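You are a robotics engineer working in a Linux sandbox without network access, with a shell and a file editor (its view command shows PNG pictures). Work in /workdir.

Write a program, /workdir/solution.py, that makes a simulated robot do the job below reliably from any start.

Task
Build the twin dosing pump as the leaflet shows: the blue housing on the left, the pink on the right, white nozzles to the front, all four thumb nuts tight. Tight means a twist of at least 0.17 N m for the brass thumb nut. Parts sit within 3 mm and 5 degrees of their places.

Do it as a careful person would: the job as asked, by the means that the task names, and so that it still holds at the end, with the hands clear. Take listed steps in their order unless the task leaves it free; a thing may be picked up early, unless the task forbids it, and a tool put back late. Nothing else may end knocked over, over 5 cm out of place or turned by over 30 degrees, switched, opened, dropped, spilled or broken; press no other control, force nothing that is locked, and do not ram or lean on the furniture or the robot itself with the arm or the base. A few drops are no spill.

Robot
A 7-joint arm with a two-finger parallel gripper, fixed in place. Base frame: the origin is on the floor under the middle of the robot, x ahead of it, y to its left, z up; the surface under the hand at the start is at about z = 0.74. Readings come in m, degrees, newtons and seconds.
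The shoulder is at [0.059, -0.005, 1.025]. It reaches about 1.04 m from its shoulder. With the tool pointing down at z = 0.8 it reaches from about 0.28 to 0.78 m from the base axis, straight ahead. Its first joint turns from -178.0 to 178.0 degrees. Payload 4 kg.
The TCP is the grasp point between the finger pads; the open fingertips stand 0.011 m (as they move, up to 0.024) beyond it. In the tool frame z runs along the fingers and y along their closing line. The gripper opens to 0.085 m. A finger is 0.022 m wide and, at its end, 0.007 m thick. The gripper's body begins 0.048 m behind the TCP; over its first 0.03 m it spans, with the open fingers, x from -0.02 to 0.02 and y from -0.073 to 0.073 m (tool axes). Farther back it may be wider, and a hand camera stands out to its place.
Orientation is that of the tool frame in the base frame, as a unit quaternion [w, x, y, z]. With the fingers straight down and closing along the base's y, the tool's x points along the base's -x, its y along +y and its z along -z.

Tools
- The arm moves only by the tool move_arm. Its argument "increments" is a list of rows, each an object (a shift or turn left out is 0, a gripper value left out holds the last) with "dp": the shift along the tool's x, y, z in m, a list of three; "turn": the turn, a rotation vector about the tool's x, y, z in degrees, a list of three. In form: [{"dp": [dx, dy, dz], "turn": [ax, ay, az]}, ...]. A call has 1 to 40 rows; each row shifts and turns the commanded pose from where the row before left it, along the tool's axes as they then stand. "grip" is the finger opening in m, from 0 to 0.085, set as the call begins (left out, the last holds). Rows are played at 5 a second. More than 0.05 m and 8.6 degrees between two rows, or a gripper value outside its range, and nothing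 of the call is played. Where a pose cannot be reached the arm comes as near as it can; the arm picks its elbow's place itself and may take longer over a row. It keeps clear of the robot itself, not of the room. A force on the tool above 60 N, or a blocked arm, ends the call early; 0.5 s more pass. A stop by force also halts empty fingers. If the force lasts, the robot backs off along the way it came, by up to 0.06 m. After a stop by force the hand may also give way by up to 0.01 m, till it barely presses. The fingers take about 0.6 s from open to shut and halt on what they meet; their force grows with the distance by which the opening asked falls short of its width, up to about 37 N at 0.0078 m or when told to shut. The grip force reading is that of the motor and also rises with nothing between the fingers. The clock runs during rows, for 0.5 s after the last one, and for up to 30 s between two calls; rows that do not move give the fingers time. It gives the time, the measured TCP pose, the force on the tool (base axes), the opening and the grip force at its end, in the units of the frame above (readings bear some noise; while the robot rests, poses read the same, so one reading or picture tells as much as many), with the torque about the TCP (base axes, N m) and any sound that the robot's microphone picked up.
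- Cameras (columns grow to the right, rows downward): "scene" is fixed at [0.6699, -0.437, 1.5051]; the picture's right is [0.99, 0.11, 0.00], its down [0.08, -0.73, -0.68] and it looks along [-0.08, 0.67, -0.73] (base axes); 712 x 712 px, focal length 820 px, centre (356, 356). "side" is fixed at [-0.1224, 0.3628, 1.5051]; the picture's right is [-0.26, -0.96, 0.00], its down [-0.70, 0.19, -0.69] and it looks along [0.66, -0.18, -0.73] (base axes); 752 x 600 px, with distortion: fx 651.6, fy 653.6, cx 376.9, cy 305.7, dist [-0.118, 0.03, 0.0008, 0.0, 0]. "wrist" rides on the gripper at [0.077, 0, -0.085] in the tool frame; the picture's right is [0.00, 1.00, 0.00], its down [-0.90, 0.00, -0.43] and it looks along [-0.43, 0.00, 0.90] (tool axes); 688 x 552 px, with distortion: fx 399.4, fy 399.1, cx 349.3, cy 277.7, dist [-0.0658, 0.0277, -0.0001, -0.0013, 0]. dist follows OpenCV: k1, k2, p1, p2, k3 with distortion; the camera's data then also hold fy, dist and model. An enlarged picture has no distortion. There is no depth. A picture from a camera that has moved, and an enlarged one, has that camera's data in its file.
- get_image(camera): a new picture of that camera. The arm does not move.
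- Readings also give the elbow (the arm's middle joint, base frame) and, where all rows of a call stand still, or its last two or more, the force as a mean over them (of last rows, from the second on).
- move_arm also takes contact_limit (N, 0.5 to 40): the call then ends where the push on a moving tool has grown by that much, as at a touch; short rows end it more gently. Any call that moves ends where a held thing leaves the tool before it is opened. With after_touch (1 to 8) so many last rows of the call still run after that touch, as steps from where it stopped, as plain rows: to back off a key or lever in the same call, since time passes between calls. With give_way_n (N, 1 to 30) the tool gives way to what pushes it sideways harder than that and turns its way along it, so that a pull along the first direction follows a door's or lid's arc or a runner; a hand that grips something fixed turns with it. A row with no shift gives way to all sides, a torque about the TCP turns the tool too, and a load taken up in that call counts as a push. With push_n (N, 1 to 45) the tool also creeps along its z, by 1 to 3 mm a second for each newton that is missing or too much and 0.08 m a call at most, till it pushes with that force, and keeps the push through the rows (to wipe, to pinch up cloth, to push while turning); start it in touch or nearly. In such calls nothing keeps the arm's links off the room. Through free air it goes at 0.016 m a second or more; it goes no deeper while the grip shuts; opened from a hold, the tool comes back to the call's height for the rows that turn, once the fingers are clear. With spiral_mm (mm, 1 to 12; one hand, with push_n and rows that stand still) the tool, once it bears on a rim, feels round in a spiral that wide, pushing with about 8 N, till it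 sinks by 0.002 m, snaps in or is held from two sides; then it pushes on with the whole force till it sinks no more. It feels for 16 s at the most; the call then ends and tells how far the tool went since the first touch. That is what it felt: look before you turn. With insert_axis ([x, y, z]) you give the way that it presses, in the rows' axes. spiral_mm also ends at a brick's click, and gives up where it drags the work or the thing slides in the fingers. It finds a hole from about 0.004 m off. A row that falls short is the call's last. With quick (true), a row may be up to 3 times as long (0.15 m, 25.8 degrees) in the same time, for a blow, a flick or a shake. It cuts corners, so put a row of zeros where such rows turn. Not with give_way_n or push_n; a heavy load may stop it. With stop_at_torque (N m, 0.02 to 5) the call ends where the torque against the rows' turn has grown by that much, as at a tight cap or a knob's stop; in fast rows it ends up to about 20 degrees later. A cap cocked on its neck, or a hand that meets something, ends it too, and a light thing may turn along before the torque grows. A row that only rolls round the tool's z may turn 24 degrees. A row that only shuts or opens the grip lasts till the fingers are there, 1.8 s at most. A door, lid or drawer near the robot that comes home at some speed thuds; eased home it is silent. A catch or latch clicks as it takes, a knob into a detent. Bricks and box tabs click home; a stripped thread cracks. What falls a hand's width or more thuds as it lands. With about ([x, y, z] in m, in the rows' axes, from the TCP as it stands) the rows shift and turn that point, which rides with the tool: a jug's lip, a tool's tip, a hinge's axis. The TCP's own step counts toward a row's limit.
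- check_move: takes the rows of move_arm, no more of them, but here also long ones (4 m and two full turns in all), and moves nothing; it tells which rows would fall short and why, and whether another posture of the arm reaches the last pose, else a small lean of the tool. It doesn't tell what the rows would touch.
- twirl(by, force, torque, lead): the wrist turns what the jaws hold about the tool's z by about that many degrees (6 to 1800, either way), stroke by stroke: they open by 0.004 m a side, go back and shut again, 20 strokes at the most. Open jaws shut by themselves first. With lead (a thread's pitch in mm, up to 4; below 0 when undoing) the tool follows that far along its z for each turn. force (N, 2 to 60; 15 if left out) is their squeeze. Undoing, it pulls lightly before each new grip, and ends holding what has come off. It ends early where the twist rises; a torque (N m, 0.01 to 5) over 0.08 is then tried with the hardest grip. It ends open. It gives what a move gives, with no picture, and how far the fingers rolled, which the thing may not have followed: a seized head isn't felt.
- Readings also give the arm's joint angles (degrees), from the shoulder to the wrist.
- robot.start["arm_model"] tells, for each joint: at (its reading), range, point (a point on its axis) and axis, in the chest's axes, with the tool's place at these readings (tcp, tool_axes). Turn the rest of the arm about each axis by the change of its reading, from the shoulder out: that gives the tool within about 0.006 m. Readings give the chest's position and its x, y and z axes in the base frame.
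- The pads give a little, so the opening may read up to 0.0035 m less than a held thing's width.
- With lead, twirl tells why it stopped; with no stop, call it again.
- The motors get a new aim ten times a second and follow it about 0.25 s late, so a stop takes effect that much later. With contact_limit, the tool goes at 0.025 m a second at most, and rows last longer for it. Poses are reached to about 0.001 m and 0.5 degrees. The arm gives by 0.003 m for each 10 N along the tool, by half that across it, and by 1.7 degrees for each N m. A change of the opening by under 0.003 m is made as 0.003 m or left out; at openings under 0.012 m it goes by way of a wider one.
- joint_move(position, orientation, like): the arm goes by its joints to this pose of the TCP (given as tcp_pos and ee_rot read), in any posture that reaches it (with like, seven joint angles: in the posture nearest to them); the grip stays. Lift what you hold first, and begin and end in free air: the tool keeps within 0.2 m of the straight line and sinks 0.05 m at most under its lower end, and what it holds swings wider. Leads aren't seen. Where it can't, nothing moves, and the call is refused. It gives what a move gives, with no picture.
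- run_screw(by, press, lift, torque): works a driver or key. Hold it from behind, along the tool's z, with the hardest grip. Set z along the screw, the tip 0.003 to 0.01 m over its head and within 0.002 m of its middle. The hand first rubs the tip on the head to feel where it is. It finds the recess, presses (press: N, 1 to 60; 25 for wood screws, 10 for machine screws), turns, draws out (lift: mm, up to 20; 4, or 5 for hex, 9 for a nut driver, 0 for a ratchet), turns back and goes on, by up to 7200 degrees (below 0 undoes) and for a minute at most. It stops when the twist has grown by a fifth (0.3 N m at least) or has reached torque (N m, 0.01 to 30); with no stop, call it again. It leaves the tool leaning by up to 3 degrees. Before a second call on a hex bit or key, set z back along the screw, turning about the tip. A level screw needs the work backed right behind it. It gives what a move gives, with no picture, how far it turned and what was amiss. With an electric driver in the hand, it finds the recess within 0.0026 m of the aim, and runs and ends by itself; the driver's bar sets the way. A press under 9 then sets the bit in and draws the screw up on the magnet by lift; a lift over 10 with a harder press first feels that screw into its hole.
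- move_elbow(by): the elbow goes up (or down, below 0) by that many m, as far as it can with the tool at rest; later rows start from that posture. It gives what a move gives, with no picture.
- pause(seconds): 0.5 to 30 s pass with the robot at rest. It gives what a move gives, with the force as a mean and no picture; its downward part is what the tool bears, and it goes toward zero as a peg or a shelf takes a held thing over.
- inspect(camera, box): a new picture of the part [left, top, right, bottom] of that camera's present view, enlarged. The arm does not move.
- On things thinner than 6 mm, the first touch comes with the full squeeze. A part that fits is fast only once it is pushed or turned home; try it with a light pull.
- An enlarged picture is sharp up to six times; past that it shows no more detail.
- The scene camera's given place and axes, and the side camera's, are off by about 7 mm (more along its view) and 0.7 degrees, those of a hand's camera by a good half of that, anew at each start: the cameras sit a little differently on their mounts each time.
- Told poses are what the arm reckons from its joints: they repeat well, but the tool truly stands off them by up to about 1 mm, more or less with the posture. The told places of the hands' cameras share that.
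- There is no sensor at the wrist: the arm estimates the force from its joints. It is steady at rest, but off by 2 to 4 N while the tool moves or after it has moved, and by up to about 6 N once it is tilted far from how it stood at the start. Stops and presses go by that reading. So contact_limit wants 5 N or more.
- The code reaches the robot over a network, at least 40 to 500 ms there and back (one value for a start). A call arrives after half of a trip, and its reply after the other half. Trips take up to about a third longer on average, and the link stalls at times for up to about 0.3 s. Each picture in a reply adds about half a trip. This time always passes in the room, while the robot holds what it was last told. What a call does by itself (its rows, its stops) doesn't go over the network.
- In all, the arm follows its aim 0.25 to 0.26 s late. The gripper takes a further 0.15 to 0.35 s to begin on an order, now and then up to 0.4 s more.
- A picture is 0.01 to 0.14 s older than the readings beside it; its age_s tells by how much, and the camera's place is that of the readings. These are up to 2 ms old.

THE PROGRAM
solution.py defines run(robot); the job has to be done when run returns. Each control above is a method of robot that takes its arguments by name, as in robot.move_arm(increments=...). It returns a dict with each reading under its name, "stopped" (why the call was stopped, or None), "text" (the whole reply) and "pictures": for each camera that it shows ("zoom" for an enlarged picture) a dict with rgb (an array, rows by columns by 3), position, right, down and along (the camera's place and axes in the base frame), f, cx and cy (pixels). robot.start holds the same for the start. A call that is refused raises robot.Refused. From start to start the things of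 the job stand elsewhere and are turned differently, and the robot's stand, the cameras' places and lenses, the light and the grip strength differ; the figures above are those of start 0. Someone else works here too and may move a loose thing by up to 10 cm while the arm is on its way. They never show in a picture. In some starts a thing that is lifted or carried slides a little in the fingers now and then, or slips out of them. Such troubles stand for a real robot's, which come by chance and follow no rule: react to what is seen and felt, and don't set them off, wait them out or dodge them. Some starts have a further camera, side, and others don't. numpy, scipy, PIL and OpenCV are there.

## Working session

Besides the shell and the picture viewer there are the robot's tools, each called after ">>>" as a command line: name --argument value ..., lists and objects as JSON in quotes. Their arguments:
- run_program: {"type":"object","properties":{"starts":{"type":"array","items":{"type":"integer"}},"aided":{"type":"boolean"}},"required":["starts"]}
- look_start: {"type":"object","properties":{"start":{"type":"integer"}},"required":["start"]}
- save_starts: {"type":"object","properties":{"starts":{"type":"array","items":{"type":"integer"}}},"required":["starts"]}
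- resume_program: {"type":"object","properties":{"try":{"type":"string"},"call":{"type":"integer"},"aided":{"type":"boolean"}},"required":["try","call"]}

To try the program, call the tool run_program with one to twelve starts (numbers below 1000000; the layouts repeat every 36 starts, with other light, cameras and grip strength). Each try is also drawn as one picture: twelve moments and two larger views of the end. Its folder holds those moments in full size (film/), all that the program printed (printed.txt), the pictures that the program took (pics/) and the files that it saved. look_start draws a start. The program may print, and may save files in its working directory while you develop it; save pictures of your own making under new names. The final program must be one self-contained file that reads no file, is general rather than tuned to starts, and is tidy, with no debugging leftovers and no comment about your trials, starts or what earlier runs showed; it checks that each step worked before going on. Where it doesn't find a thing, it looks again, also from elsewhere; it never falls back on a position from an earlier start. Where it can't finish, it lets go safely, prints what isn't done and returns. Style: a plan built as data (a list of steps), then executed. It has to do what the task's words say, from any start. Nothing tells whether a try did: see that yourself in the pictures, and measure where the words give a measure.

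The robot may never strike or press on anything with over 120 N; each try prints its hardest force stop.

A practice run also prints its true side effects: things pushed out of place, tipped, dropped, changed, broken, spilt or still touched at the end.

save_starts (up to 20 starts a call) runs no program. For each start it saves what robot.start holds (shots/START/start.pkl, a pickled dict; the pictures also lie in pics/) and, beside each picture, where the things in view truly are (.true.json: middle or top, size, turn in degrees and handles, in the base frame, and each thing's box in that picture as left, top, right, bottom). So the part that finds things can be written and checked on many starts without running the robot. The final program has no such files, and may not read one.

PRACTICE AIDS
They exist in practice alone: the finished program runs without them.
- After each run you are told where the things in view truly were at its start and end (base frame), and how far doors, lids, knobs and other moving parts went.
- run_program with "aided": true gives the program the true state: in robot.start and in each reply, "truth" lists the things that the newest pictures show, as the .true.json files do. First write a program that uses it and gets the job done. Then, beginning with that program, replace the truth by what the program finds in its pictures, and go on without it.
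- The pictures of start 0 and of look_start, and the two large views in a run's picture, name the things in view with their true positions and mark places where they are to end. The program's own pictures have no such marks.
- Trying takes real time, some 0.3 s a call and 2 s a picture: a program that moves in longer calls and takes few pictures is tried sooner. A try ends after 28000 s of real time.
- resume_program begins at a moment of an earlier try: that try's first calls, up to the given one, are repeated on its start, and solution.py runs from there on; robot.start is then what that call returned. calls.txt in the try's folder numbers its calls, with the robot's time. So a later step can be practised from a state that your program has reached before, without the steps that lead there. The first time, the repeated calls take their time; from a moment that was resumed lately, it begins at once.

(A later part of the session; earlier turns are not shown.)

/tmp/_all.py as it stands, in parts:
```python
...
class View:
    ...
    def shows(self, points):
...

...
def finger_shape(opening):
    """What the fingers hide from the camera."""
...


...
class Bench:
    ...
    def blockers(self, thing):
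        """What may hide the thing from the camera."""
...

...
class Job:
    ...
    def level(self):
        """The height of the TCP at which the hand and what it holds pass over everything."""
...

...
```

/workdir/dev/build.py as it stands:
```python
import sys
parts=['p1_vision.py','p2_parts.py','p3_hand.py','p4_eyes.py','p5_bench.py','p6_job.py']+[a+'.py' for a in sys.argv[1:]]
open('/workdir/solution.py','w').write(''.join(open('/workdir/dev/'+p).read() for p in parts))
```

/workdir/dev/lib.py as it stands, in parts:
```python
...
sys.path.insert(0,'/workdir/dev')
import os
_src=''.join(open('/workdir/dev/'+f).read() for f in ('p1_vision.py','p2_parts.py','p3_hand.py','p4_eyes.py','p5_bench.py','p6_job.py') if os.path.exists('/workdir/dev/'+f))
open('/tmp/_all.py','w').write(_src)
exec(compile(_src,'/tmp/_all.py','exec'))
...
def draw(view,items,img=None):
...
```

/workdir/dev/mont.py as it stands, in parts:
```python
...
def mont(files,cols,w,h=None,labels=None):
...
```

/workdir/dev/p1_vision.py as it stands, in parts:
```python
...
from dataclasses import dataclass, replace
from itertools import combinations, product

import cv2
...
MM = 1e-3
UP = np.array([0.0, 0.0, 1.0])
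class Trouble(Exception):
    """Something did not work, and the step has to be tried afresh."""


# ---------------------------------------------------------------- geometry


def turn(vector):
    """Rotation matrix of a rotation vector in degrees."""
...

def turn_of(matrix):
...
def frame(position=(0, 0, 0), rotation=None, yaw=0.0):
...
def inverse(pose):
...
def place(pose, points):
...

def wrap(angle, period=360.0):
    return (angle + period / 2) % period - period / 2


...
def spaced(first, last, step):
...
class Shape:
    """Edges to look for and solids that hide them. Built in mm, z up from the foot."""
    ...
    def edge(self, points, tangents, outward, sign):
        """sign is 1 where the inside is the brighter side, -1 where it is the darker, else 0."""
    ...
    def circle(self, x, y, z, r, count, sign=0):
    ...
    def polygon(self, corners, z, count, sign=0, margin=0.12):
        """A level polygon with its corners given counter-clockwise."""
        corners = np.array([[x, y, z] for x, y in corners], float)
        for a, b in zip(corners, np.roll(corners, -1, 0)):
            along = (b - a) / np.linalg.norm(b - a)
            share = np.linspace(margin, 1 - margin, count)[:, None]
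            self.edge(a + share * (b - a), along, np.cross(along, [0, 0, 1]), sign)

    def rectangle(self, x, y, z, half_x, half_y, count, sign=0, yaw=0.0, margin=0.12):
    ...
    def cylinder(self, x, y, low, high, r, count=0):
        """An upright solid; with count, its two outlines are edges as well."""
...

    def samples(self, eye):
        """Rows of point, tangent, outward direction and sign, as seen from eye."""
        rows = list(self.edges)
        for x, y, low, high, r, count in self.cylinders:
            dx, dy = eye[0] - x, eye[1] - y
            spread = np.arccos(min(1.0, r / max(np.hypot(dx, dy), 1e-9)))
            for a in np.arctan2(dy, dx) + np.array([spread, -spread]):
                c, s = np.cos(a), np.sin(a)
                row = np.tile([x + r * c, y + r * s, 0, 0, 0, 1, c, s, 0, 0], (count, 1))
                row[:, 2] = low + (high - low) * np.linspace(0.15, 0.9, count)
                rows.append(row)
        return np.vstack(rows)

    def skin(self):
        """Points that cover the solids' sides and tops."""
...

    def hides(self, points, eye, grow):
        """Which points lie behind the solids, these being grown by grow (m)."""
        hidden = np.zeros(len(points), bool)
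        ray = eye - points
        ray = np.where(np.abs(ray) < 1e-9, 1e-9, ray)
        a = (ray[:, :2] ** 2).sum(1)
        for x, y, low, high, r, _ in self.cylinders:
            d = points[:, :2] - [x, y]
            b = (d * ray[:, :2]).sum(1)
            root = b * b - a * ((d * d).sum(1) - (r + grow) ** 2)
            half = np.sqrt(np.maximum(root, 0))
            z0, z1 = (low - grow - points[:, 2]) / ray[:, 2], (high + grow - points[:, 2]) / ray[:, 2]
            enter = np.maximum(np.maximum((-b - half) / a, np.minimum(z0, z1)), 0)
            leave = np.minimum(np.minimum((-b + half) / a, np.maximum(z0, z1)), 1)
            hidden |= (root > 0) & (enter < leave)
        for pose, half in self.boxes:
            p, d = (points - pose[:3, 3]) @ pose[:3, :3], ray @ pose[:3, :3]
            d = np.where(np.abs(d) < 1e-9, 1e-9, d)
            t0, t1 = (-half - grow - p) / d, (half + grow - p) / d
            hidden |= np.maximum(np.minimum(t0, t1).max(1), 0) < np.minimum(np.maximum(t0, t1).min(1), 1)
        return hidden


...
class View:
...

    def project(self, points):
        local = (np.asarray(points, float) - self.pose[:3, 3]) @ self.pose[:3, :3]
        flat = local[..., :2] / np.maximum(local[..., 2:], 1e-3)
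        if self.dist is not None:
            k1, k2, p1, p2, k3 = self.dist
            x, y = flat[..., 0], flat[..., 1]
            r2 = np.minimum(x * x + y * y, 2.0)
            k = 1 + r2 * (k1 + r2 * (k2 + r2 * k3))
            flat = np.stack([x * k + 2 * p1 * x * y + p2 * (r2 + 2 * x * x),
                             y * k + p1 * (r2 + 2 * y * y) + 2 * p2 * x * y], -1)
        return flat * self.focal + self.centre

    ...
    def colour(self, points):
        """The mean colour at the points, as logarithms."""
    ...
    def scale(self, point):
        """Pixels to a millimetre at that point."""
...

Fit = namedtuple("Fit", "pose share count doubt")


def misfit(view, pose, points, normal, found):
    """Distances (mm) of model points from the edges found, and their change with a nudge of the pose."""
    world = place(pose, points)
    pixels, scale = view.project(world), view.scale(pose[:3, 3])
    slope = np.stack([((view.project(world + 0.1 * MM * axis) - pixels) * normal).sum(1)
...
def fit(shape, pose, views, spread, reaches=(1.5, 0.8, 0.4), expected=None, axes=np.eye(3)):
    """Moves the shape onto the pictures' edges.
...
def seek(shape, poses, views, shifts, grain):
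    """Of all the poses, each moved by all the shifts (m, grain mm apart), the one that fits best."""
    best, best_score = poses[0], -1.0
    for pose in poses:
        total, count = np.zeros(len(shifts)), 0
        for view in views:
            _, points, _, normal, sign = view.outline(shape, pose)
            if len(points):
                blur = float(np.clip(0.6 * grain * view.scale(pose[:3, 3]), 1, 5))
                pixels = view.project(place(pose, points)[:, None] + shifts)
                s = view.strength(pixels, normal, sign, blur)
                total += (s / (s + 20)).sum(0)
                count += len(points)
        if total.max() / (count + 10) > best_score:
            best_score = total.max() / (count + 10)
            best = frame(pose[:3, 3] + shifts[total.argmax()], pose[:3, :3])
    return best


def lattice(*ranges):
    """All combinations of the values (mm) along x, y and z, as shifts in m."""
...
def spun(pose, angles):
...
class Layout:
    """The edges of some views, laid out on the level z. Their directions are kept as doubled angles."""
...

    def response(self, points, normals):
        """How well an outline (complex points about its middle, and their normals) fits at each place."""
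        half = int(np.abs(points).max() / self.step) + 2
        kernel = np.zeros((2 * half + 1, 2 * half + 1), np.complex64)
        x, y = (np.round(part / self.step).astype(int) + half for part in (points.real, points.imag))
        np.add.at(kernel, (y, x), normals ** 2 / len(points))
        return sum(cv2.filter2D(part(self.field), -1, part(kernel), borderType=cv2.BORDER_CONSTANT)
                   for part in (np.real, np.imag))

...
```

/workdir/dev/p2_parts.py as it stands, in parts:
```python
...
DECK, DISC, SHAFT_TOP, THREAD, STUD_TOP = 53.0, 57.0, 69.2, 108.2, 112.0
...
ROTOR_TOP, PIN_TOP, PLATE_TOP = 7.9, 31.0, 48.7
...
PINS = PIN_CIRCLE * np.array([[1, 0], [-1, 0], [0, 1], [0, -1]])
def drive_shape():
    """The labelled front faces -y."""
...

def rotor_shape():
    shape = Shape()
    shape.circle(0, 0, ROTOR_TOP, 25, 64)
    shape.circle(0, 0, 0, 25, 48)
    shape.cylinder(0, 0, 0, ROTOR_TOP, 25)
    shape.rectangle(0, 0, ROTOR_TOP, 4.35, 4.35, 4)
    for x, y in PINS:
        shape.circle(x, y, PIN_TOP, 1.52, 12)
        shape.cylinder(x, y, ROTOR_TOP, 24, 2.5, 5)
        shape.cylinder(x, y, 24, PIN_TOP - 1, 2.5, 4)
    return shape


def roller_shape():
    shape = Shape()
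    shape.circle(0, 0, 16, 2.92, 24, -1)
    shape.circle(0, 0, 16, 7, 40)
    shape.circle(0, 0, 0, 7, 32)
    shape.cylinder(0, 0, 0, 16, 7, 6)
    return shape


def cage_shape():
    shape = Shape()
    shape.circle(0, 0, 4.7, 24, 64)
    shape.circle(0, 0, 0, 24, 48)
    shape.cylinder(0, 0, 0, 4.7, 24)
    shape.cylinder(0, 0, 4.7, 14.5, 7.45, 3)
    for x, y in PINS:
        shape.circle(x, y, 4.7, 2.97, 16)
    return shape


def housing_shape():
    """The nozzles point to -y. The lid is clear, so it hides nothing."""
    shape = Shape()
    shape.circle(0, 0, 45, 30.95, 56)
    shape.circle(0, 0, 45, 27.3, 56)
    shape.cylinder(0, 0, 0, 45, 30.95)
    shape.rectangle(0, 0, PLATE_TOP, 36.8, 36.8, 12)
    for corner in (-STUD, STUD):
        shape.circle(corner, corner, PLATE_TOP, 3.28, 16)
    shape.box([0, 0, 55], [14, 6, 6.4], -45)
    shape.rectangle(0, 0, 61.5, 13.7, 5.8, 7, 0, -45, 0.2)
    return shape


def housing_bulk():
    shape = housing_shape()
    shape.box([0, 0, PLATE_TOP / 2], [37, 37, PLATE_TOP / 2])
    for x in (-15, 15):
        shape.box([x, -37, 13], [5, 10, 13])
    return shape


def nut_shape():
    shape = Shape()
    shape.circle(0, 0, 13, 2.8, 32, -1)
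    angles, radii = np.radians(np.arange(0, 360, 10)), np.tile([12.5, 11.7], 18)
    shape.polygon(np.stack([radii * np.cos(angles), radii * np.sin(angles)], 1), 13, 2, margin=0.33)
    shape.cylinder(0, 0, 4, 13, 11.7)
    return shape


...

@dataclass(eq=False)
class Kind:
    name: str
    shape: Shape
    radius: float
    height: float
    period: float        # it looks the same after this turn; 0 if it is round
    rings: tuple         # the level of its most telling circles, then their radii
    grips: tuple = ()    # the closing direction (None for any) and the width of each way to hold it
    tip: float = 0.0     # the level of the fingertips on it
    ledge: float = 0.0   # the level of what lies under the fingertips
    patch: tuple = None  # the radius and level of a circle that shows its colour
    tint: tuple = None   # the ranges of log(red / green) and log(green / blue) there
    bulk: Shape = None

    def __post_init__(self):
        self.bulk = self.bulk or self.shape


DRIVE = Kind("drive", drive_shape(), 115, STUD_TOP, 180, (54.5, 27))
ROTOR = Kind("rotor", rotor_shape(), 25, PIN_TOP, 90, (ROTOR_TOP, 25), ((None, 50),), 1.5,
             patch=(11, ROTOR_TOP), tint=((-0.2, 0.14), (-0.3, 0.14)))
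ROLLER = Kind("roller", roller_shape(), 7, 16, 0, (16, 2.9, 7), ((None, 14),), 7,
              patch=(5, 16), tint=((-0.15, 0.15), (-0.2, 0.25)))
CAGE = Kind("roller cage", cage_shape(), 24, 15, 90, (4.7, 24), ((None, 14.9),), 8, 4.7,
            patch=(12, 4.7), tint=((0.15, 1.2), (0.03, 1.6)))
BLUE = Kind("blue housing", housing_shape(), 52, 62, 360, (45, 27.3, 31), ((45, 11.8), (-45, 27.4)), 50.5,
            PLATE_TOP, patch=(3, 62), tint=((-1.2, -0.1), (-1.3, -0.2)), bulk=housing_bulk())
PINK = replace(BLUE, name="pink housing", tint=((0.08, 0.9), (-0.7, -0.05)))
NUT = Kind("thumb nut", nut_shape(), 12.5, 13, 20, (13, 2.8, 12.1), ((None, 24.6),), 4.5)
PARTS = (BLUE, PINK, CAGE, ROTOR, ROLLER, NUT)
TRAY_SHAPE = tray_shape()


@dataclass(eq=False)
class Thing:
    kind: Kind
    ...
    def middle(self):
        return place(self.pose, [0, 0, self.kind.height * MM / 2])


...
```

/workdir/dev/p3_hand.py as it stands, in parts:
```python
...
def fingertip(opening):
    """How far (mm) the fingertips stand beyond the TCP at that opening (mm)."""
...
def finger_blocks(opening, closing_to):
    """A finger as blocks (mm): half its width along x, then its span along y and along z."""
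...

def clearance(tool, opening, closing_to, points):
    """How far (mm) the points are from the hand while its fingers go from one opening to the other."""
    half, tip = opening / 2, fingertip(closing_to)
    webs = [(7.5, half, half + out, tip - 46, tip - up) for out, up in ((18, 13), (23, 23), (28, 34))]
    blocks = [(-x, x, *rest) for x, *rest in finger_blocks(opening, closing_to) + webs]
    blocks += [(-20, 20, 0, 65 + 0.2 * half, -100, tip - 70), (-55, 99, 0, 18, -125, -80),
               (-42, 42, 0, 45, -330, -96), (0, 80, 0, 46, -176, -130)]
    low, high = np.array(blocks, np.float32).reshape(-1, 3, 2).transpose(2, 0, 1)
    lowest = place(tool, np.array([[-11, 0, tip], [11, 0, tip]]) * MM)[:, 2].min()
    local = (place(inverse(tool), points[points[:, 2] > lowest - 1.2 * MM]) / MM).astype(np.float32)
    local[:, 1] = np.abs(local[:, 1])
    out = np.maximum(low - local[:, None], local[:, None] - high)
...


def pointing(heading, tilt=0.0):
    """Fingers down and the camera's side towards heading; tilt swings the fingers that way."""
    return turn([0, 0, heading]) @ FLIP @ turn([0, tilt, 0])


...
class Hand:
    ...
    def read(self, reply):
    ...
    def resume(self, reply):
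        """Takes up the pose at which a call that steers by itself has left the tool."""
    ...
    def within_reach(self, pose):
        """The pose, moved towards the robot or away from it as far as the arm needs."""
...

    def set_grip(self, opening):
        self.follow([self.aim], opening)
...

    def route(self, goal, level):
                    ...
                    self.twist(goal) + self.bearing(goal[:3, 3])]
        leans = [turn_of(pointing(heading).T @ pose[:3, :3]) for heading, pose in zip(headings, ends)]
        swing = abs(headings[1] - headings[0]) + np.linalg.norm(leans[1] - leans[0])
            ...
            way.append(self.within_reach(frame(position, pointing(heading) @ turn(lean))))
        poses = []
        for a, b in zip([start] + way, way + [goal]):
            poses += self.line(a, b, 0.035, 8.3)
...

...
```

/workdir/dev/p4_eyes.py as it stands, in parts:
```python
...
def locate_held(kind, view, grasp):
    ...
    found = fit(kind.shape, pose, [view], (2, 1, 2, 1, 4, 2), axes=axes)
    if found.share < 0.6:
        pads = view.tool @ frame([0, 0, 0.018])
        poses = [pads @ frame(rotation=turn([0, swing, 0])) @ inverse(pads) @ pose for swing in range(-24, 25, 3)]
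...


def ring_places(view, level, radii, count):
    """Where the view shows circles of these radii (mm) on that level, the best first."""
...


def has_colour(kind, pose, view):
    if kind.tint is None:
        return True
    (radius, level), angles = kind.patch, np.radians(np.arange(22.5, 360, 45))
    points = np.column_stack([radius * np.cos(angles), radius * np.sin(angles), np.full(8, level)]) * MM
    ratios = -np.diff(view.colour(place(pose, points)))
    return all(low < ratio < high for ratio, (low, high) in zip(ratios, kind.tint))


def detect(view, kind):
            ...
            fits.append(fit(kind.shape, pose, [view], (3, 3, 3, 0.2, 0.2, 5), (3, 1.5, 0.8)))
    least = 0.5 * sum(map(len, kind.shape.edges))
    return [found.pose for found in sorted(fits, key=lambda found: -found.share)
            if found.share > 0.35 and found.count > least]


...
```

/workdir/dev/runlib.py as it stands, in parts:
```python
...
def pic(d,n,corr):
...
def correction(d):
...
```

```bash
cd /workdir/dev && python3 - <<'EOF'
import re
def sub(f, a, b, n=1):
    s=open(f).read()
    assert s.count(a)>=1, (f, a)
    assert n==0 or s.count(a)==n, (f, a, s.count(a))
    open(f,'w').write(s.replace(a,b))
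f='p1_vision.py'
sub(f,'''    """Something did not work, and the step has to be tried afresh."""
''','''    """Something did not work, and the step has to be tried afresh."""


class DeadEnd(Trouble):
    """Trying again would not help."""
''')
sub(f,'''def wrap(angle''','''def lean_of(pose):
    return float(np.degrees(np.arccos(np.clip(pose[2, 2], -1, 1))))


def wrap(angle''')
sub(f,'''        corners = np.array([[x, y, z] for x, y in corners], float)
        for a, b in zip(corners, np.roll(corners, -1, 0)):
            along = (b - a) / np.linalg.norm(b - a)
            share = np.linspace(margin, 1 - margin, count)[:, None]
            self.edge(a + share * (b - a), along, np.cross(along, [0, 0, 1]), sign)
''','''        corners = np.array([[x, y, z] for x, y in corners], float)
        sides = np.repeat(np.roll(corners, -1, 0) - corners, count, 0)
        along = sides / np.linalg.norm(sides, axis=1, keepdims=True)
        share = np.tile(np.linspace(margin, 1 - margin, count), len(corners))[:, None]
        self.edge(np.repeat(corners, count, 0) + share * sides, along, np.cross(along, UP), sign)
''')
sub(f,'''    def samples(self, eye):''','''    def core(self):
        """Only what looks the same however the shape is turned about its axis."""
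        shape = Shape()
        radii = [np.linalg.norm(rows[:, :2], axis=1) for rows in self.edges]
        shape.edges = [rows for rows, r in zip(self.edges, radii) if r.min() > 0.93 * r.max()]
        shape.cylinders = [each for each in self.cylinders if each[:2] == (0, 0)]
        return shape

    def samples(self, eye):''')
sub(f,'''    def hides(self, points, eye, grow):''','''    def lowest(self, pose):
        return float((self.skin() @ pose[2, :3]).min() + pose[2, 3])

    def hides(self, points, eye, grow):''')
sub(f,'''    def project(self, points):''','''    def blurred(self, sigma):
        view = copy(self)
        view.rgb = cv2.GaussianBlur(self.rgb, (0, 0), sigma)
        return view

    def project(self, points):''')
sub(f,'''Fit = namedtuple("Fit", "pose share count doubt")
''','''Fit = namedtuple("Fit", "pose share count doubt")


def merit(found):
    """Ranks fits of one shape: the edges that they explain count for them, those that they lack against them."""
    return found.count * (found.share - 0.35)
''')
sub(f,'''    best, best_score = poses[0], -1.0
    for pose in poses:
        total, count = np.zeros(len(shifts)), 0
''','''    best, best_score = poses[0], -np.inf
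    for pose in poses:
        total = np.zeros(len(shifts))
''')
sub(f,'''                total += (s / (s + 20)).sum(0)
                count += len(points)
        if total.max() / (count + 10) > best_score:
            best_score = total.max() / (count + 10)
            best = frame(pose[:3, 3] + shifts[total.argmax()], pose[:3, :3])
''','''                total += (s / (s + 20) - 0.15).sum(0)
        if total.max() > best_score:
            best, best_score = frame(pose[:3, 3] + shifts[total.argmax()], pose[:3, :3]), total.max()
''')
f='p2_parts.py'
sub(f,'''def rotor_shape():
    shape = Shape()
''','''def rotor_shape(underside):
    shape = Shape()
    if underside:
        shape.rectangle(0, 0, 0, 4.35, 4.35, 4)
''')
sub(f,'''def roller_shape():
    shape = Shape()
    shape.circle(0, 0, 16, 2.92, 24, -1)
''','''def roller_shape(underside):
    shape = Shape()
    for z in (0, 16) if underside else (16,):
        shape.circle(0, 0, z, 2.92, 24)
''')
sub(f,'''def cage_shape():''','''def cage_shape(underside):''')
sub(f,'''    for x, y in PINS:
        shape.circle(x, y, 4.7, 2.97, 16)
''','''    for (x, y), z in product(PINS, (0, 4.7) if underside else (4.7,)):
        shape.circle(x, y, z, 2.97, 16)
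''')
sub(f,'''def housing_shape():''','''def housing_shape(underside):''')
sub(f,'''    shape.circle(0, 0, 45, 30.95, 56)
    shape.circle(0, 0, 45, 27.3, 56)
    shape.cylinder(0, 0, 0, 45, 30.95)
''','''    for z, r in product((0, 45) if underside else (45,), (27.3, 30.95)):
        shape.circle(0, 0, z, r, 56)
    shape.cylinder(0, 0, 0, 45, 30.95, 12 * underside)
''')
sub(f,'''    shape = housing_shape()
''','''    shape = housing_shape(False)
''')
sub(f,'''def nut_shape():
    shape = Shape()
    shape.circle(0, 0, 13, 2.8, 32, -1)
    angles, radii = np.radians(np.arange(0, 360, 10)), np.tile([12.5, 11.7], 18)
    shape.polygon(np.stack([radii * np.cos(angles), radii * np.sin(angles)], 1), 13, 2, margin=0.33)
    shape.cylinder(0, 0, 4, 13, 11.7)
    return shape
''','''def nut_shape(underside):
    shape = Shape()
    angles, radii = np.radians(np.arange(0, 360, 10)), np.tile([12.5, 11.7], 18)
    teeth = np.stack([radii * np.cos(angles), radii * np.sin(angles)], 1)
    shape.circle(0, 0, 13, 2.8, 32, -1)
    shape.polygon(teeth, 13, 2, margin=0.33)
    shape.cylinder(0, 0, 4, 13, 11.7)
    shape.cylinder(0, 0, 0, 4, 6.5)
    if underside:
        shape.circle(0, 0, 0, 2.8, 32, -1)
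        shape.circle(0, 0, 0, 6.5, 32)
        shape.polygon(teeth, 4, 2, margin=0.33)
    return shape
''')
s=open(f).read()
a=s.index('@dataclass(eq=False)\nclass Kind'); b=s.index('PARTS = (BLUE')
s=s[:a]+'''@dataclass(eq=False)
class Kind:
    name: str
    model: Callable      # makes its shape, with or without the edges that show only from below
    radius: float
    height: float
    period: float        # it looks the same after this turn; 0 if it is round
    rings: tuple         # the level of its most telling circles, then their radii
    grips: tuple = ()    # the closing direction (None for any) and the width of each way to hold it upright
    tip: float = 0.0     # the level of the fingertips on it
    ledge: float = 0.0   # the level of what lies under the fingertips
    girths: tuple = ()   # the closing direction, the width and the span of levels of each way to hold it at all
    patch: tuple = None  # the radius and level of a circle that shows its colour
    tint: tuple = None   # the ranges of log(red / green) and log(green / blue) there
    bulk: Shape = None

    def __post_init__(self):
        self.shape, self.allround = self.model(False), self.model(True)
        self.bulk = self.bulk or self.shape
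        self.middle = self.height / 2 * MM * UP
        self.extent = np.linalg.norm(self.bulk.skin() - self.middle, axis=1).max()


DRIVE = Kind("drive", lambda underside: drive_shape(), 115, STUD_TOP, 180, (54.5, 27))
ROTOR = Kind("rotor", rotor_shape, 25, PIN_TOP, 90, (ROTOR_TOP, 25), ((None, 50),), 1.5,
             girths=((None, 50, 0, ROTOR_TOP),), patch=(11, ROTOR_TOP), tint=((-0.2, 0.14), (-0.3, 0.14)))
ROLLER = Kind("roller", roller_shape, 7, 16, 0, (16, 2.9, 7), ((None, 14),), 7,
              girths=((None, 14, 0, 16),), patch=(5, 16), tint=((-0.15, 0.15), (-0.2, 0.25)))
CAGE = Kind("roller cage", cage_shape, 24, 15, 90, (4.7, 24), ((None, 14.9),), 8, 4.7,
            girths=((None, 48, 0, 4.7), (None, 14.9, 6, 14)), patch=(12, 4.7), tint=((0.15, 1.2), (0.03, 1.6)))
BLUE = Kind("blue housing", housing_shape, 52, 62, 360, (45, 27.3, 31), ((45, 11.8), (-45, 27.4)), 50.5, PLATE_TOP,
            girths=((0, 73.6, 45, PLATE_TOP), (90, 73.6, 45, PLATE_TOP), (45, 11.8, 52, 61), (-45, 27.4, 52, 61)),
            patch=(3, 62), tint=((-1.2, -0.1), (-1.3, -0.2)), bulk=housing_bulk())
PINK = replace(BLUE, name="pink housing", tint=((0.08, 0.9), (-0.7, -0.05)))
NUT = Kind("thumb nut", nut_shape, 12.5, 13, 20, (13, 2.8, 12.1), ((None, 24.6),), 4.5, girths=((None, 24.6, 4, 13),))
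'''+s[b:]
s=s.replace('return place(self.pose, [0, 0, self.kind.height * MM / 2])','return place(self.pose, self.kind.middle)')
open(f,'w').write(s)
sub('p1_vision.py','from itertools import combinations, product\n','from functools import cache\nfrom itertools import product\nfrom typing import Callable\n')
sub('lib.py','import os\n','import os\nfrom itertools import combinations\n')
sub('lib.py',"'p4_eyes.py',","'p4_eyes.py','p4b_strays.py',")
sub('build.py',"'p4_eyes.py',","'p4_eyes.py','p4b_strays.py',")

f='p3_hand.py'
s=open(f).read()
a=s.index('def clearance('); b=s.index('def pointing(')
s=s[:a]+'''@cache
def hand_blocks(opening, closing_to):
    """The low and the high corners (mm) of blocks that fill half the hand while it goes from one opening to the other."""
    half, tip = opening / 2, fingertip(closing_to)
    webs = [(7.5, half, half + out, tip - 46, tip - up) for out, up in ((18, 13), (23, 23), (28, 34))]
    blocks = [(-x, x, *rest) for x, *rest in finger_blocks(opening, closing_to) + webs]
    blocks += [(-20, 20, 0, 65 + 0.2 * half, -100, tip - 70), (-55, 99, 0, 18, -125, -80),
               (-42, 42, 0, 45, -330, -96), (0, 80, 0, 46, -176, -130)]
    return np.array(blocks, np.float32).reshape(-1, 3, 2).transpose(2, 0, 1)


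def hand_bottom(tool, opening, closing_to):
    """The level of the hand's lowest corner, with a margin for all that lies behind the fingers."""
    low, high = hand_blocks(opening, closing_to)
    up = np.array([tool[2, 0], -abs(tool[2, 1]), tool[2, 2]])
    return float(tool[2, 3] + (np.minimum(low * up, high * up).sum(1) - 6 * (high[:, 2] < -40)).min() * MM)


def clearance(tool, opening, closing_to, points):
    """How far (mm) the points are from the hand while its fingers go from one opening to the other."""
    low, high = hand_blocks(opening, closing_to)
    points = points[points[:, 2] > hand_bottom(tool, opening, closing_to) - 1.2 * MM]
    local = (place(inverse(tool), points) / MM).astype(np.float32)
    local[:, 1] = np.abs(local[:, 1])
    out = np.maximum(low - local[:, None], local[:, None] - high)
    return float((np.linalg.norm(np.maximum(out, 0), axis=2) + np.minimum(out.max(2), 0)).min(initial=99))


'''+s[b:]
a=s.index('        leans = [turn_of(pointing(heading)'); b=s.index('        poses = []\n        for a, b in zip([start]')
s=s[:a]+'''        keys = [np.hstack([pose[:3, 3], heading, turn_of(pointing(heading).T @ pose[:3, :3])])
                for heading, pose in zip(headings, ends)]
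        if max(np.linalg.norm(key[4:]) for key in keys) > 40:
            keys[1:1] = [np.append(key[:4], np.zeros(3)) for key in keys]
        way = [ends[0]]
        for a, b in zip(keys, keys[1:]):
            length, swing = np.linalg.norm((b - a)[:3]), abs(b[3] - a[3]) + np.linalg.norm((b - a)[4:])
            for key in np.linspace(a, b, int(np.ceil(max(1, length / 0.03, swing / 8))) + 1)[1:]:
                way.append(self.within_reach(frame(key[:3], pointing(key[3]) @ turn(key[4:]))))
'''+s[b:]
s=s.replace('''    def set_grip(self''','''    def work_in(self):
        """Presses down and feels round in a spiral, until what is held sinks onto its guide."""
        self.resume(self.robot.move_arm(increments=[{}] * 3, push_n=10, spiral_mm=3,
                                        insert_axis=(-self.pose[2, :3]).tolist()))

    def set_grip(self''')
open(f,'w').write(s)

f='p4_eyes.py'
s=open(f).read()
a=s.index('    if found.share < 0.6:\n        pads'); b=s.index('def ring_places')
s=s[:a]+'''    if found.share < 0.7:
        pads = view.tool @ frame([0, 0, 0.018])
        poses = [pads @ frame(rotation=turn([0, swing, 0])) @ inverse(pads) @ pose for swing in range(-9, 10, 3)]
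        shifts = lattice(spaced(-7, 7, 0.7), [0], spaced(-4, 8, 0.7)) @ axes.T
        slid = fit(kind.shape, seek(kind.shape, poses, [view], shifts, 0.7), [view], (2, 1, 2, 1, 4, 2), axes=axes)
        if merit(slid) > merit(found) + 0.12 * found.count:
            return slid
    return found


'''+s[b:]
s=s.replace('''    least = 0.5 * sum(map(len, kind.shape.edges))
''','''    least = 0.5 * sum(map(len, kind.shape.edges))
''')
open(f,'w').write(s)
EOF
cat > p4b_strays.py <<'EOF'


# ---------------------------------------------------------------- parts that lie anyhow

TILE = 0.1
ATTITUDES = [turn([0, 0, 137.5 * i]) @ turn([0, np.degrees(np.arccos(1 - 2 * i / 199)), 0]) for i in range(200)]


def stray_guesses(view, kind, spot, half):
    """For each attitude, where within half of the spot such a part lies best on its level. Gives scores and poses."""
    core, eye, guesses = kind.allround.core(), view.pose[:3, 3], []
    pixel = MM / view.scale(spot)
    step = max(kind.rings[-1] * MM / 9, pixel)
    layout = Layout([view.blurred(0.35 * step / pixel)], spot, half + 1.5 * kind.extent, spot[2], step)
    inner = slice(int(1.5 * kind.extent / step), -int(1.5 * kind.extent / step))

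    def cast(points):
        """Where the points appear on that level, as complex numbers."""
        return (eye + (points - eye) * (spot[2] - eye[2]) / (points[:, 2:] - eye[2])) @ [1, 1j, 0]

    for axes in ATTITUDES:
        pose = frame(-axes @ kind.middle, axes)
        height = -kind.shape.lowest(pose)
        ray = (eye - spot) * height / (eye[2] - spot[2])
        pose[:3, 3] += spot + ray
        local_eye = place(inverse(pose), eye)
        rows = core.samples(local_eye)
        rows = rows[~core.hides(rows[:, :3], local_eye, -0.15 * MM)]
        points = cast(place(pose, rows[:, :3]))
        along = cast(place(pose, rows[:, :3] + 1e-4 * rows[:, 3:6])) - points
        response = layout.response(points - spot @ [1, 1j, 0], 1j * along / np.abs(along))[inner, inner]
        _, score, _, index = cv2.minMaxLoc(response)
        shift = layout.corner + (np.array(index) + inner.start) * step - spot[:2]
        pose[:2, 3] += shift * (1 - height / (eye[2] - spot[2]))
        guesses.append((score, pose))
    return sorted(guesses, key=lambda guess: -guess[0])


def fit_stray(kind, pose, views):
    reaches = [reach for reach in (4, 2.5) if reach < kind.radius / 4] + [1.5, 0.8, 0.4]
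    return fit(kind.allround, pose, views, (6, 6, 6, 8, 8, 8), reaches)


def stray_fits(view, kind, spot):
    """The ways in which a part near the spot explains an enlarged view, the best first."""
    poses, grain = [], kind.rings[-1] / 12
    for _, pose in stray_guesses(view, kind, spot, (4 + kind.radius / 2) * MM):
        if len(poses) < 6 and all(pose[:3, 2] @ other[:3, 2] < np.cos(np.radians(22)) for other in poses):
            poses.append(pose)
    near = lattice((-grain, 0, grain), (-grain, 0, grain), [0])
    angles = np.arange(0, min(kind.period, 180) or 1, 5)
    poses = [fit(kind.allround.core(), pose, [view], (6, 6, 6, 8, 8, 1), (3 * grain, 1.5 * grain)).pose for pose in poses]
    fits = [fit_stray(kind, seek(kind.allround, spun(pose, angles), [view], near, grain), [view]) for pose in poses]
    return sorted(fits, key=merit, reverse=True)


def triangulate(kind, spot, views):
    """The fit that explains all the views best. Each offers guesses, whose distance the others then settle."""
    fits = []
    for view in views:
        for found in stray_fits(view, kind, spot)[:3]:
            ray = found.pose[:3, 3] - view.pose[:3, 3]
            shifts = np.outer(spaced(-25, 25, 1) * MM, ray / np.linalg.norm(ray))
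            fits.append(fit_stray(kind, seek(kind.allround, [found.pose], views, shifts, 1), views))
    return max(fits, key=merit)
EOF
python3 -c "
from lib import *
for k in PARTS: print(k.name, k.extent, len(k.allround.core().edges), len(k.allround.core().cylinders), len(k.bulk.skin()))"; grep -n " 61[0-9]\.[0-9] s\| 62[0-2]\.[0-9] s\| 83[6-9]\.[0-9] s\| 84[0-4]\.[0-9] s" /workdir/runs/022_start7/calls.txt | cut -d: -f2 | tr '\n' ';'; grep DROP /workdir/runs/022_start7/log.txt;  grep -n " 7[56][0-9]\.[0-9] s" /workdir/runs/022_start11/calls.txt | cut -d: -f2 | tr '\n' ';'
```

```text
blue housing 0.060819404798139874 4 1 3258
pink housing 0.060819404798139874 4 1 3258
roller cage 0.025144581921360317 2 2 532
rotor 0.029415132160165457 2 1 1136
roller 0.01063014581273465 4 1 176
thumb nut 0.013384319183283103 5 2 327
437 610.0 s move_arm;438 610.3 s inspect;439 613.8 s move_arm;440 614.7 s move_arm;441 616.1 s move_arm;442 618.6 s move_arm;443 618.8 s get_image;444 619.2 s inspect;445 621.8 s move_arm;446 622.1 s get_image;606 836.5 s move_arm;607 837.4 s move_arm;608 838.7 s move_arm;609 841.1 s move_arm;610 841.3 s get_image;611 841.7 s inspect;612 842.2 s check_move;[616.1] DROP blue housing [483.25 253.27 875.  ] rel drive [ -8.4  -46.79 135.03]
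[838.7] DROP thumb nut [843.61 108.67 877.68] rel drive [113.49 321.7  137.91]
571 750.2 s move_arm;572 752.1 s move_arm;573 753.2 s move_arm;574 754.1 s move_arm;575 755.8 s move_arm;576 756.7 s move_arm;577 759.2 s move_arm;578 761.1 s move_arm;579 761.2 s get_image;580 761.5 s inspect;581 761.9 s check_move;582 768.9 s move_arm;583 769.1 s get_image;
```

```bash
cd /workdir/dev && cat > t_stray.py <<'EOF'
from runlib import *
def test(d, call, kind, zoom=None):
    d='/workdir/runs/'+d; corr=correction(d); v=pic(d,call,corr)
    v.blockers.append((finger_shape(85), v.tool, 1.2*MM))
    eye, along = v.pose[:3,3], v.pose[:3,2]
    mid = eye + along*(0.742-eye[2])/along[2]
    spots=[mid+s for s in lattice(range(-400,401,100), range(-400,401,100), [0])]
    spots=[s for s in spots if v.shows(s[None]) and np.linalg.norm(s-eye)<0.5]
    t=time.time(); G=[stray_guesses(v,kind,s,0.056)[0] for s in spots]; G.sort(key=lambda g:-g[0])
    print(kind.name,len(spots),'%.1fs'%(time.time()-t),[(round(g[0],2),round(lean_of(g[1]))) for g in G[:8]])
    im=draw(v,[(kind.allround.core(),g[1],(0,255,0) if i==0 else (0,0,255)) for i,g in enumerate(G[:5])])
    out=[im]
    if zoom:
        z=pic(d,zoom,corr); t=time.time()
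        m=place(G[0][1],kind.middle); spot=eye+(m-eye)*(0.742-eye[2])/(m[2]-eye[2])
        F=stray_fits(z,kind,spot); print('  %.1fs'%(time.time()-t),[(round(f.share,2),f.count,round(lean_of(f.pose)),(f.pose[:3,3]*1e3).round(1)) for f in F])
        out.append(draw(z,[(kind.allround,F[0].pose)]))
    return out
if __name__=='__main__':
    ims=test('022_start7',443,BLUE)+test('022_start7',610,NUT,611)+test('022_start11',579,NUT,580)+test('022_start7',443,ROLLER)
    cv2.imwrite('m2.png',mont(ims,3,640))
EOF
python3 t_stray.py
```

```text
blue housing 21 6.0s [(0.88, 0), (0.85, 89), (0.85, 79), (0.84, 160), (0.74, 172), (0.73, 63), (0.71, 81), (0.7, 63)]
thumb nut 22 7.6s [(0.82, 88), (0.81, 127), (0.77, 67), (0.76, 12), (0.76, 0), (0.75, 97), (0.75, 127), (0.73, 93)]
  0.2s [(np.float64(0.0), 0, 0, array([498.3, 252.4, 742. ])), (np.float64(0.0), 0, 23, array([497.7, 250.6, 744.6])), (np.float64(0.0), 0, 25, array([502.7, 250.4, 744.7])), (np.float64(0.0), 0, 26, array([499. , 254. , 744.8])), (np.float64(0.0), 0, 28, array([503. , 252.9, 745.1])), (np.float64(0.0), 0, 36, array([500.8, 247.4, 745.8]))]
thumb nut 23 8.0s [(0.84, 73), (0.81, 88), (0.76, 105), (0.76, 105), (0.74, 73), (0.73, 107), (0.72, 105), (0.69, 73)]
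  0.2s [(np.float64(0.0), 0, 0, array([ 381. , -133.7,  742. ])), (np.float64(0.0), 0, 23, array([ 380.3, -133.5,  744.6])), (np.float64(0.0), 0, 25, array([ 385.2, -133.6,  744.7])), (np.float64(0.0), 0, 26, array([ 381.6, -129.9,  744.8])), (np.float64(0.0), 0, 28, array([ 385.6, -130.9,  745.1])), (np.float64(0.0), 0, 36, array([ 383.3, -136.1,  745.8]))]
roller 21 10.0s [(0.74, 102), (0.73, 48), (0.71, 112), (0.66, 82), (0.65, 85), (0.63, 117), (0.63, 105), (0.63, 102)]
```

View /workdir/dev/m2.png

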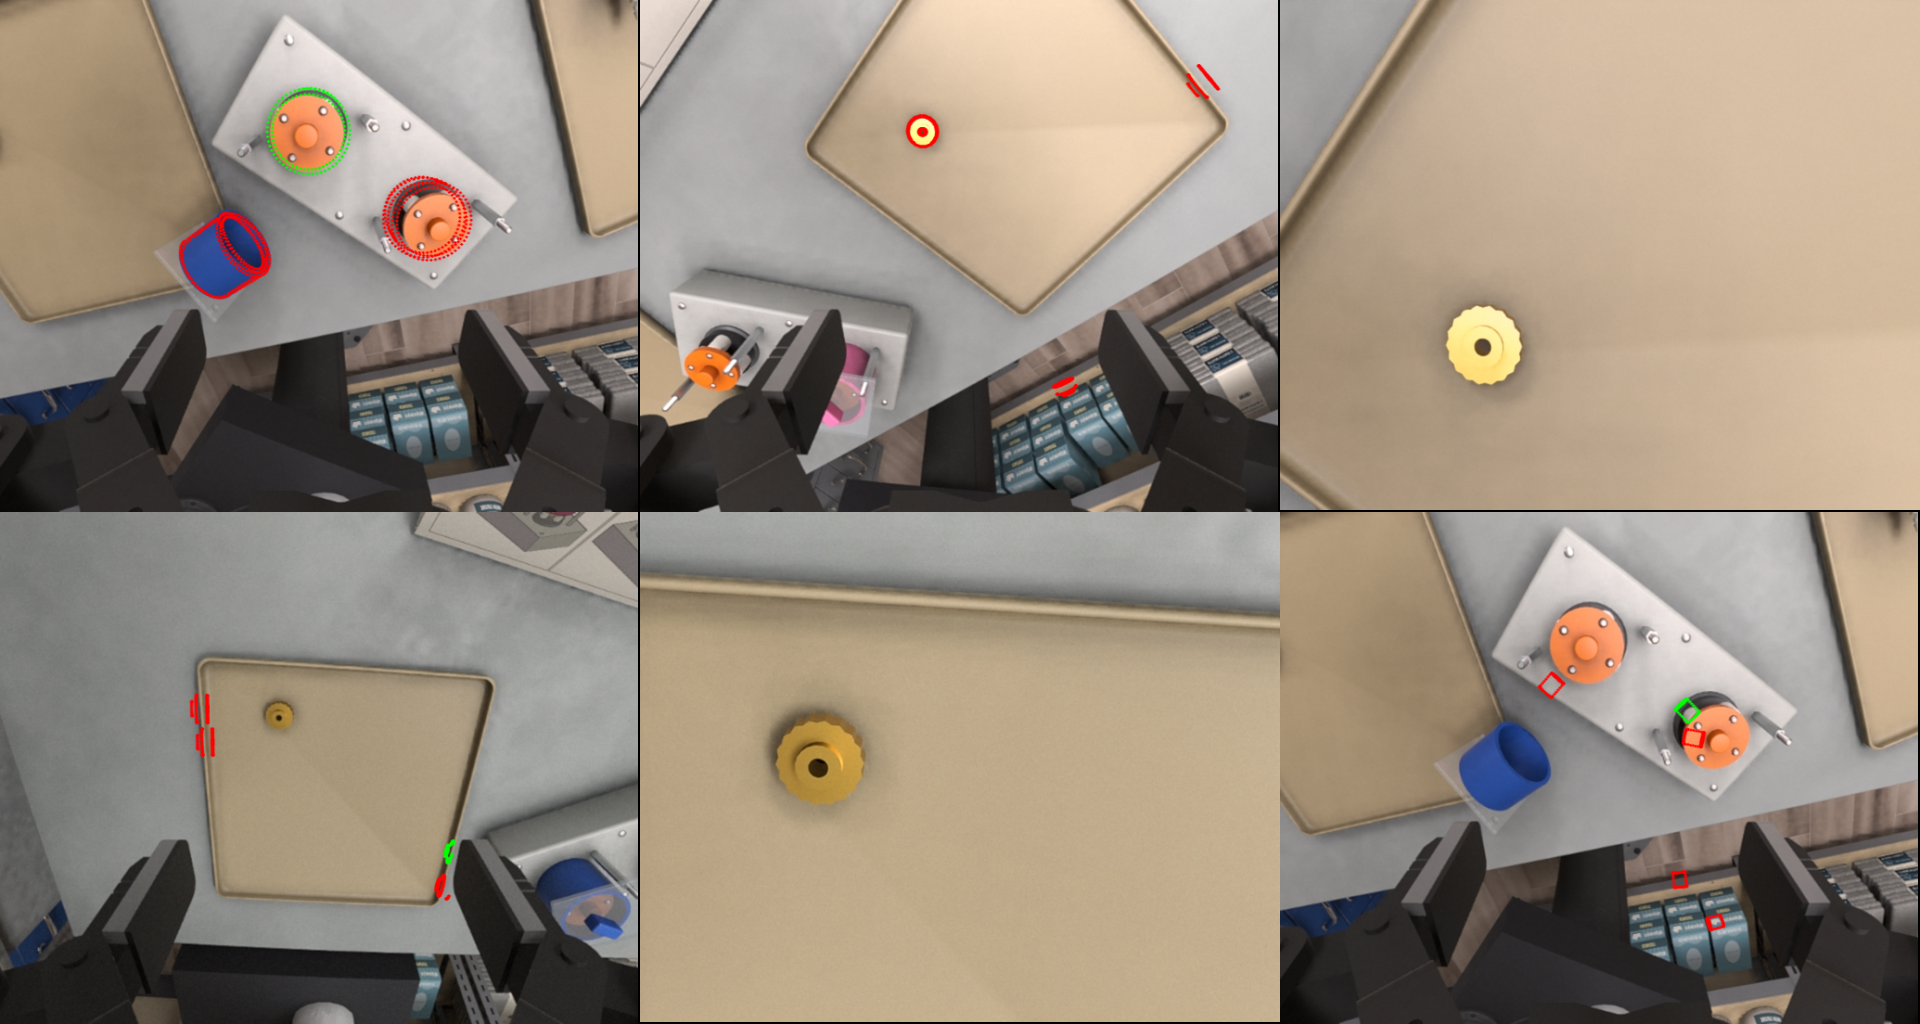

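```bash
cd /workdir/dev && python3 - <<'EOF'
def sub(f, a, b, n=1):
    s=open(f).read()
    assert s.count(a)==n, (f, a, s.count(a))
    open(f,'w').write(s.replace(a,b))
sub('p2_parts.py','''        shape.polygon(teeth, 4, 2, margin=0.33)
''','''        shape.polygon(teeth, 4, 2, margin=0.33)
        for (x, y), z in product(teeth[::2], (6, 8.5, 11)):
            shape.edge(np.array([[x, y, z]]), UP, np.array([x, y, 0]) / 12.5, 0)
''')
sub('p1_vision.py','''    def response(self, points, normals):
        """How well an outline (complex points about its middle, and their normals) fits at each place."""
''','''    def response(self, points, normals, weights=1.0):
        """How well an outline (complex points about its middle, and their normals) fits at each place."""
        weights = weights * np.ones(len(points))
''')
sub('p1_vision.py','normals ** 2 / len(points))','normals ** 2 * weights / weights.sum())')
sub('p4b_strays.py','''        response = layout.response(points - spot @ [1, 1j, 0], 1j * along / np.abs(along))[inner, inner]
''','''        points, along = points[np.abs(along) > 2e-5], along[np.abs(along) > 2e-5]
        normals = 1j * along / np.abs(along)
        alike = np.exp(3 * np.outer(normals ** 2, normals.conj() ** 2).real).sum(1)
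        response = layout.response(points - spot @ [1, 1j, 0], normals, 1 / alike)[inner, inner]
''')
sub('p4b_strays.py','''def fit_stray(''','''def detect_strays(view, kind, spots):
    """Where the view may show a part lying near one of the spots: poses, the likeliest first."""
    guesses = [guess for spot in spots for guess in stray_guesses(view, kind, spot, 0.56 * TILE)]
    inside, poses, seen = 0.8 * (kind.shape.core().skin() - kind.middle) + kind.middle, [], np.zeros((0, 2))
    for score, pose in sorted(guesses, key=lambda guess: -guess[0]):
        middle = place(pose, kind.middle)
        pixel, size = view.project(middle), kind.rings[-1] * view.scale(middle)
        if score > 0.3 and (np.linalg.norm(seen - pixel, axis=1) > size).all():
            seen = np.vstack([seen, pixel])
            if view.shows(middle[None]) and has_tint(kind, view.colour(place(pose, inside))):
                poses.append((score, pose))
    return poses


def fit_stray(''')
sub('p4_eyes.py','''def has_colour(kind, pose, view):
    if kind.tint is None:
        return True
    (radius, level), angles = kind.patch, np.radians(np.arange(22.5, 360, 45))
    points = np.column_stack([radius * np.cos(angles), radius * np.sin(angles), np.full(8, level)]) * MM
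    ratios = -np.diff(view.colour(place(pose, points)))
    return all(low < ratio < high for ratio, (low, high) in zip(ratios, kind.tint))
''','''def has_tint(kind, colour):
    return all(low < ratio < high for ratio, (low, high) in zip(-np.diff(colour), kind.tint))


def has_colour(kind, pose, view):
    (radius, level), angles = kind.patch, np.radians(np.arange(22.5, 360, 45))
    points = np.column_stack([radius * np.cos(angles), radius * np.sin(angles), np.full(8, level)]) * MM
    return has_tint(kind, view.colour(place(pose, points)))
''')
sub('p2_parts.py','''    patch: tuple = None  # the radius and level of a circle that shows its colour
    tint: tuple = None   # the ranges''','''    patch: tuple = (0, 0)  # the radius and level of a circle that shows its colour
    tint: tuple = ()     # the ranges''')
sub('t_stray.py','G=[stray_guesses(v,kind,s,0.056)[0] for s in spots]; G.sort(key=lambda g:-g[0])','G=detect_strays(v,kind,spots)')
EOF
python3 t_stray.py | sed 's/np.float64//g; s/array//g'
```

```text
blue housing 21 6.4s [(0.85, 89)]
thumb nut 22 8.3s [(0.74, 12), (0.46, 129), (0.45, 88), (0.42, 95), (0.4, 127), (0.4, 118), (0.38, 90), (0.37, 97)]
  0.3s [((0.71), 186, 174, ([756.6, 133.4, 760.8])), ((0.77), 156, 8, ([755.1, 134.8, 744.4])), ((0.72), 160, 7, ([755.1, 134.7, 745.1])), ((0.72), 156, 7, ([755. , 134.5, 744.3])), ((0.7), 161, 7, ([754.9, 134.3, 745.2])), ((0.7), 160, 7, ([755.2, 134.5, 746.5]))]
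thumb nut 23 8.8s [(0.65, 26), (0.35, 109), (0.35, 84), (0.34, 119), (0.33, 105), (0.33, 86), (0.32, 79), (0.31, 107)]
  0.3s [((0.64), 185, 0, ([538.2,  69.4, 741.9])), ((0.56), 187, 164, ([540.5,  68.5, 764.8])), ((0.56), 151, 16, ([536.4,  69.9, 749.5])), ((0.55), 154, 16, ([535.7,  70.1, 746.9])), ((0.44), 186, 38, ([531.3,  71.7, 745.8])), ((0.31), 185, 16, ([545.2,  71. , 761.5]))]
roller 21 10.5s [(0.66, 85), (0.61, 92), (0.61, 51), (0.59, 87), (0.57, 23), (0.56, 97), (0.55, 86), (0.55, 94)]
```

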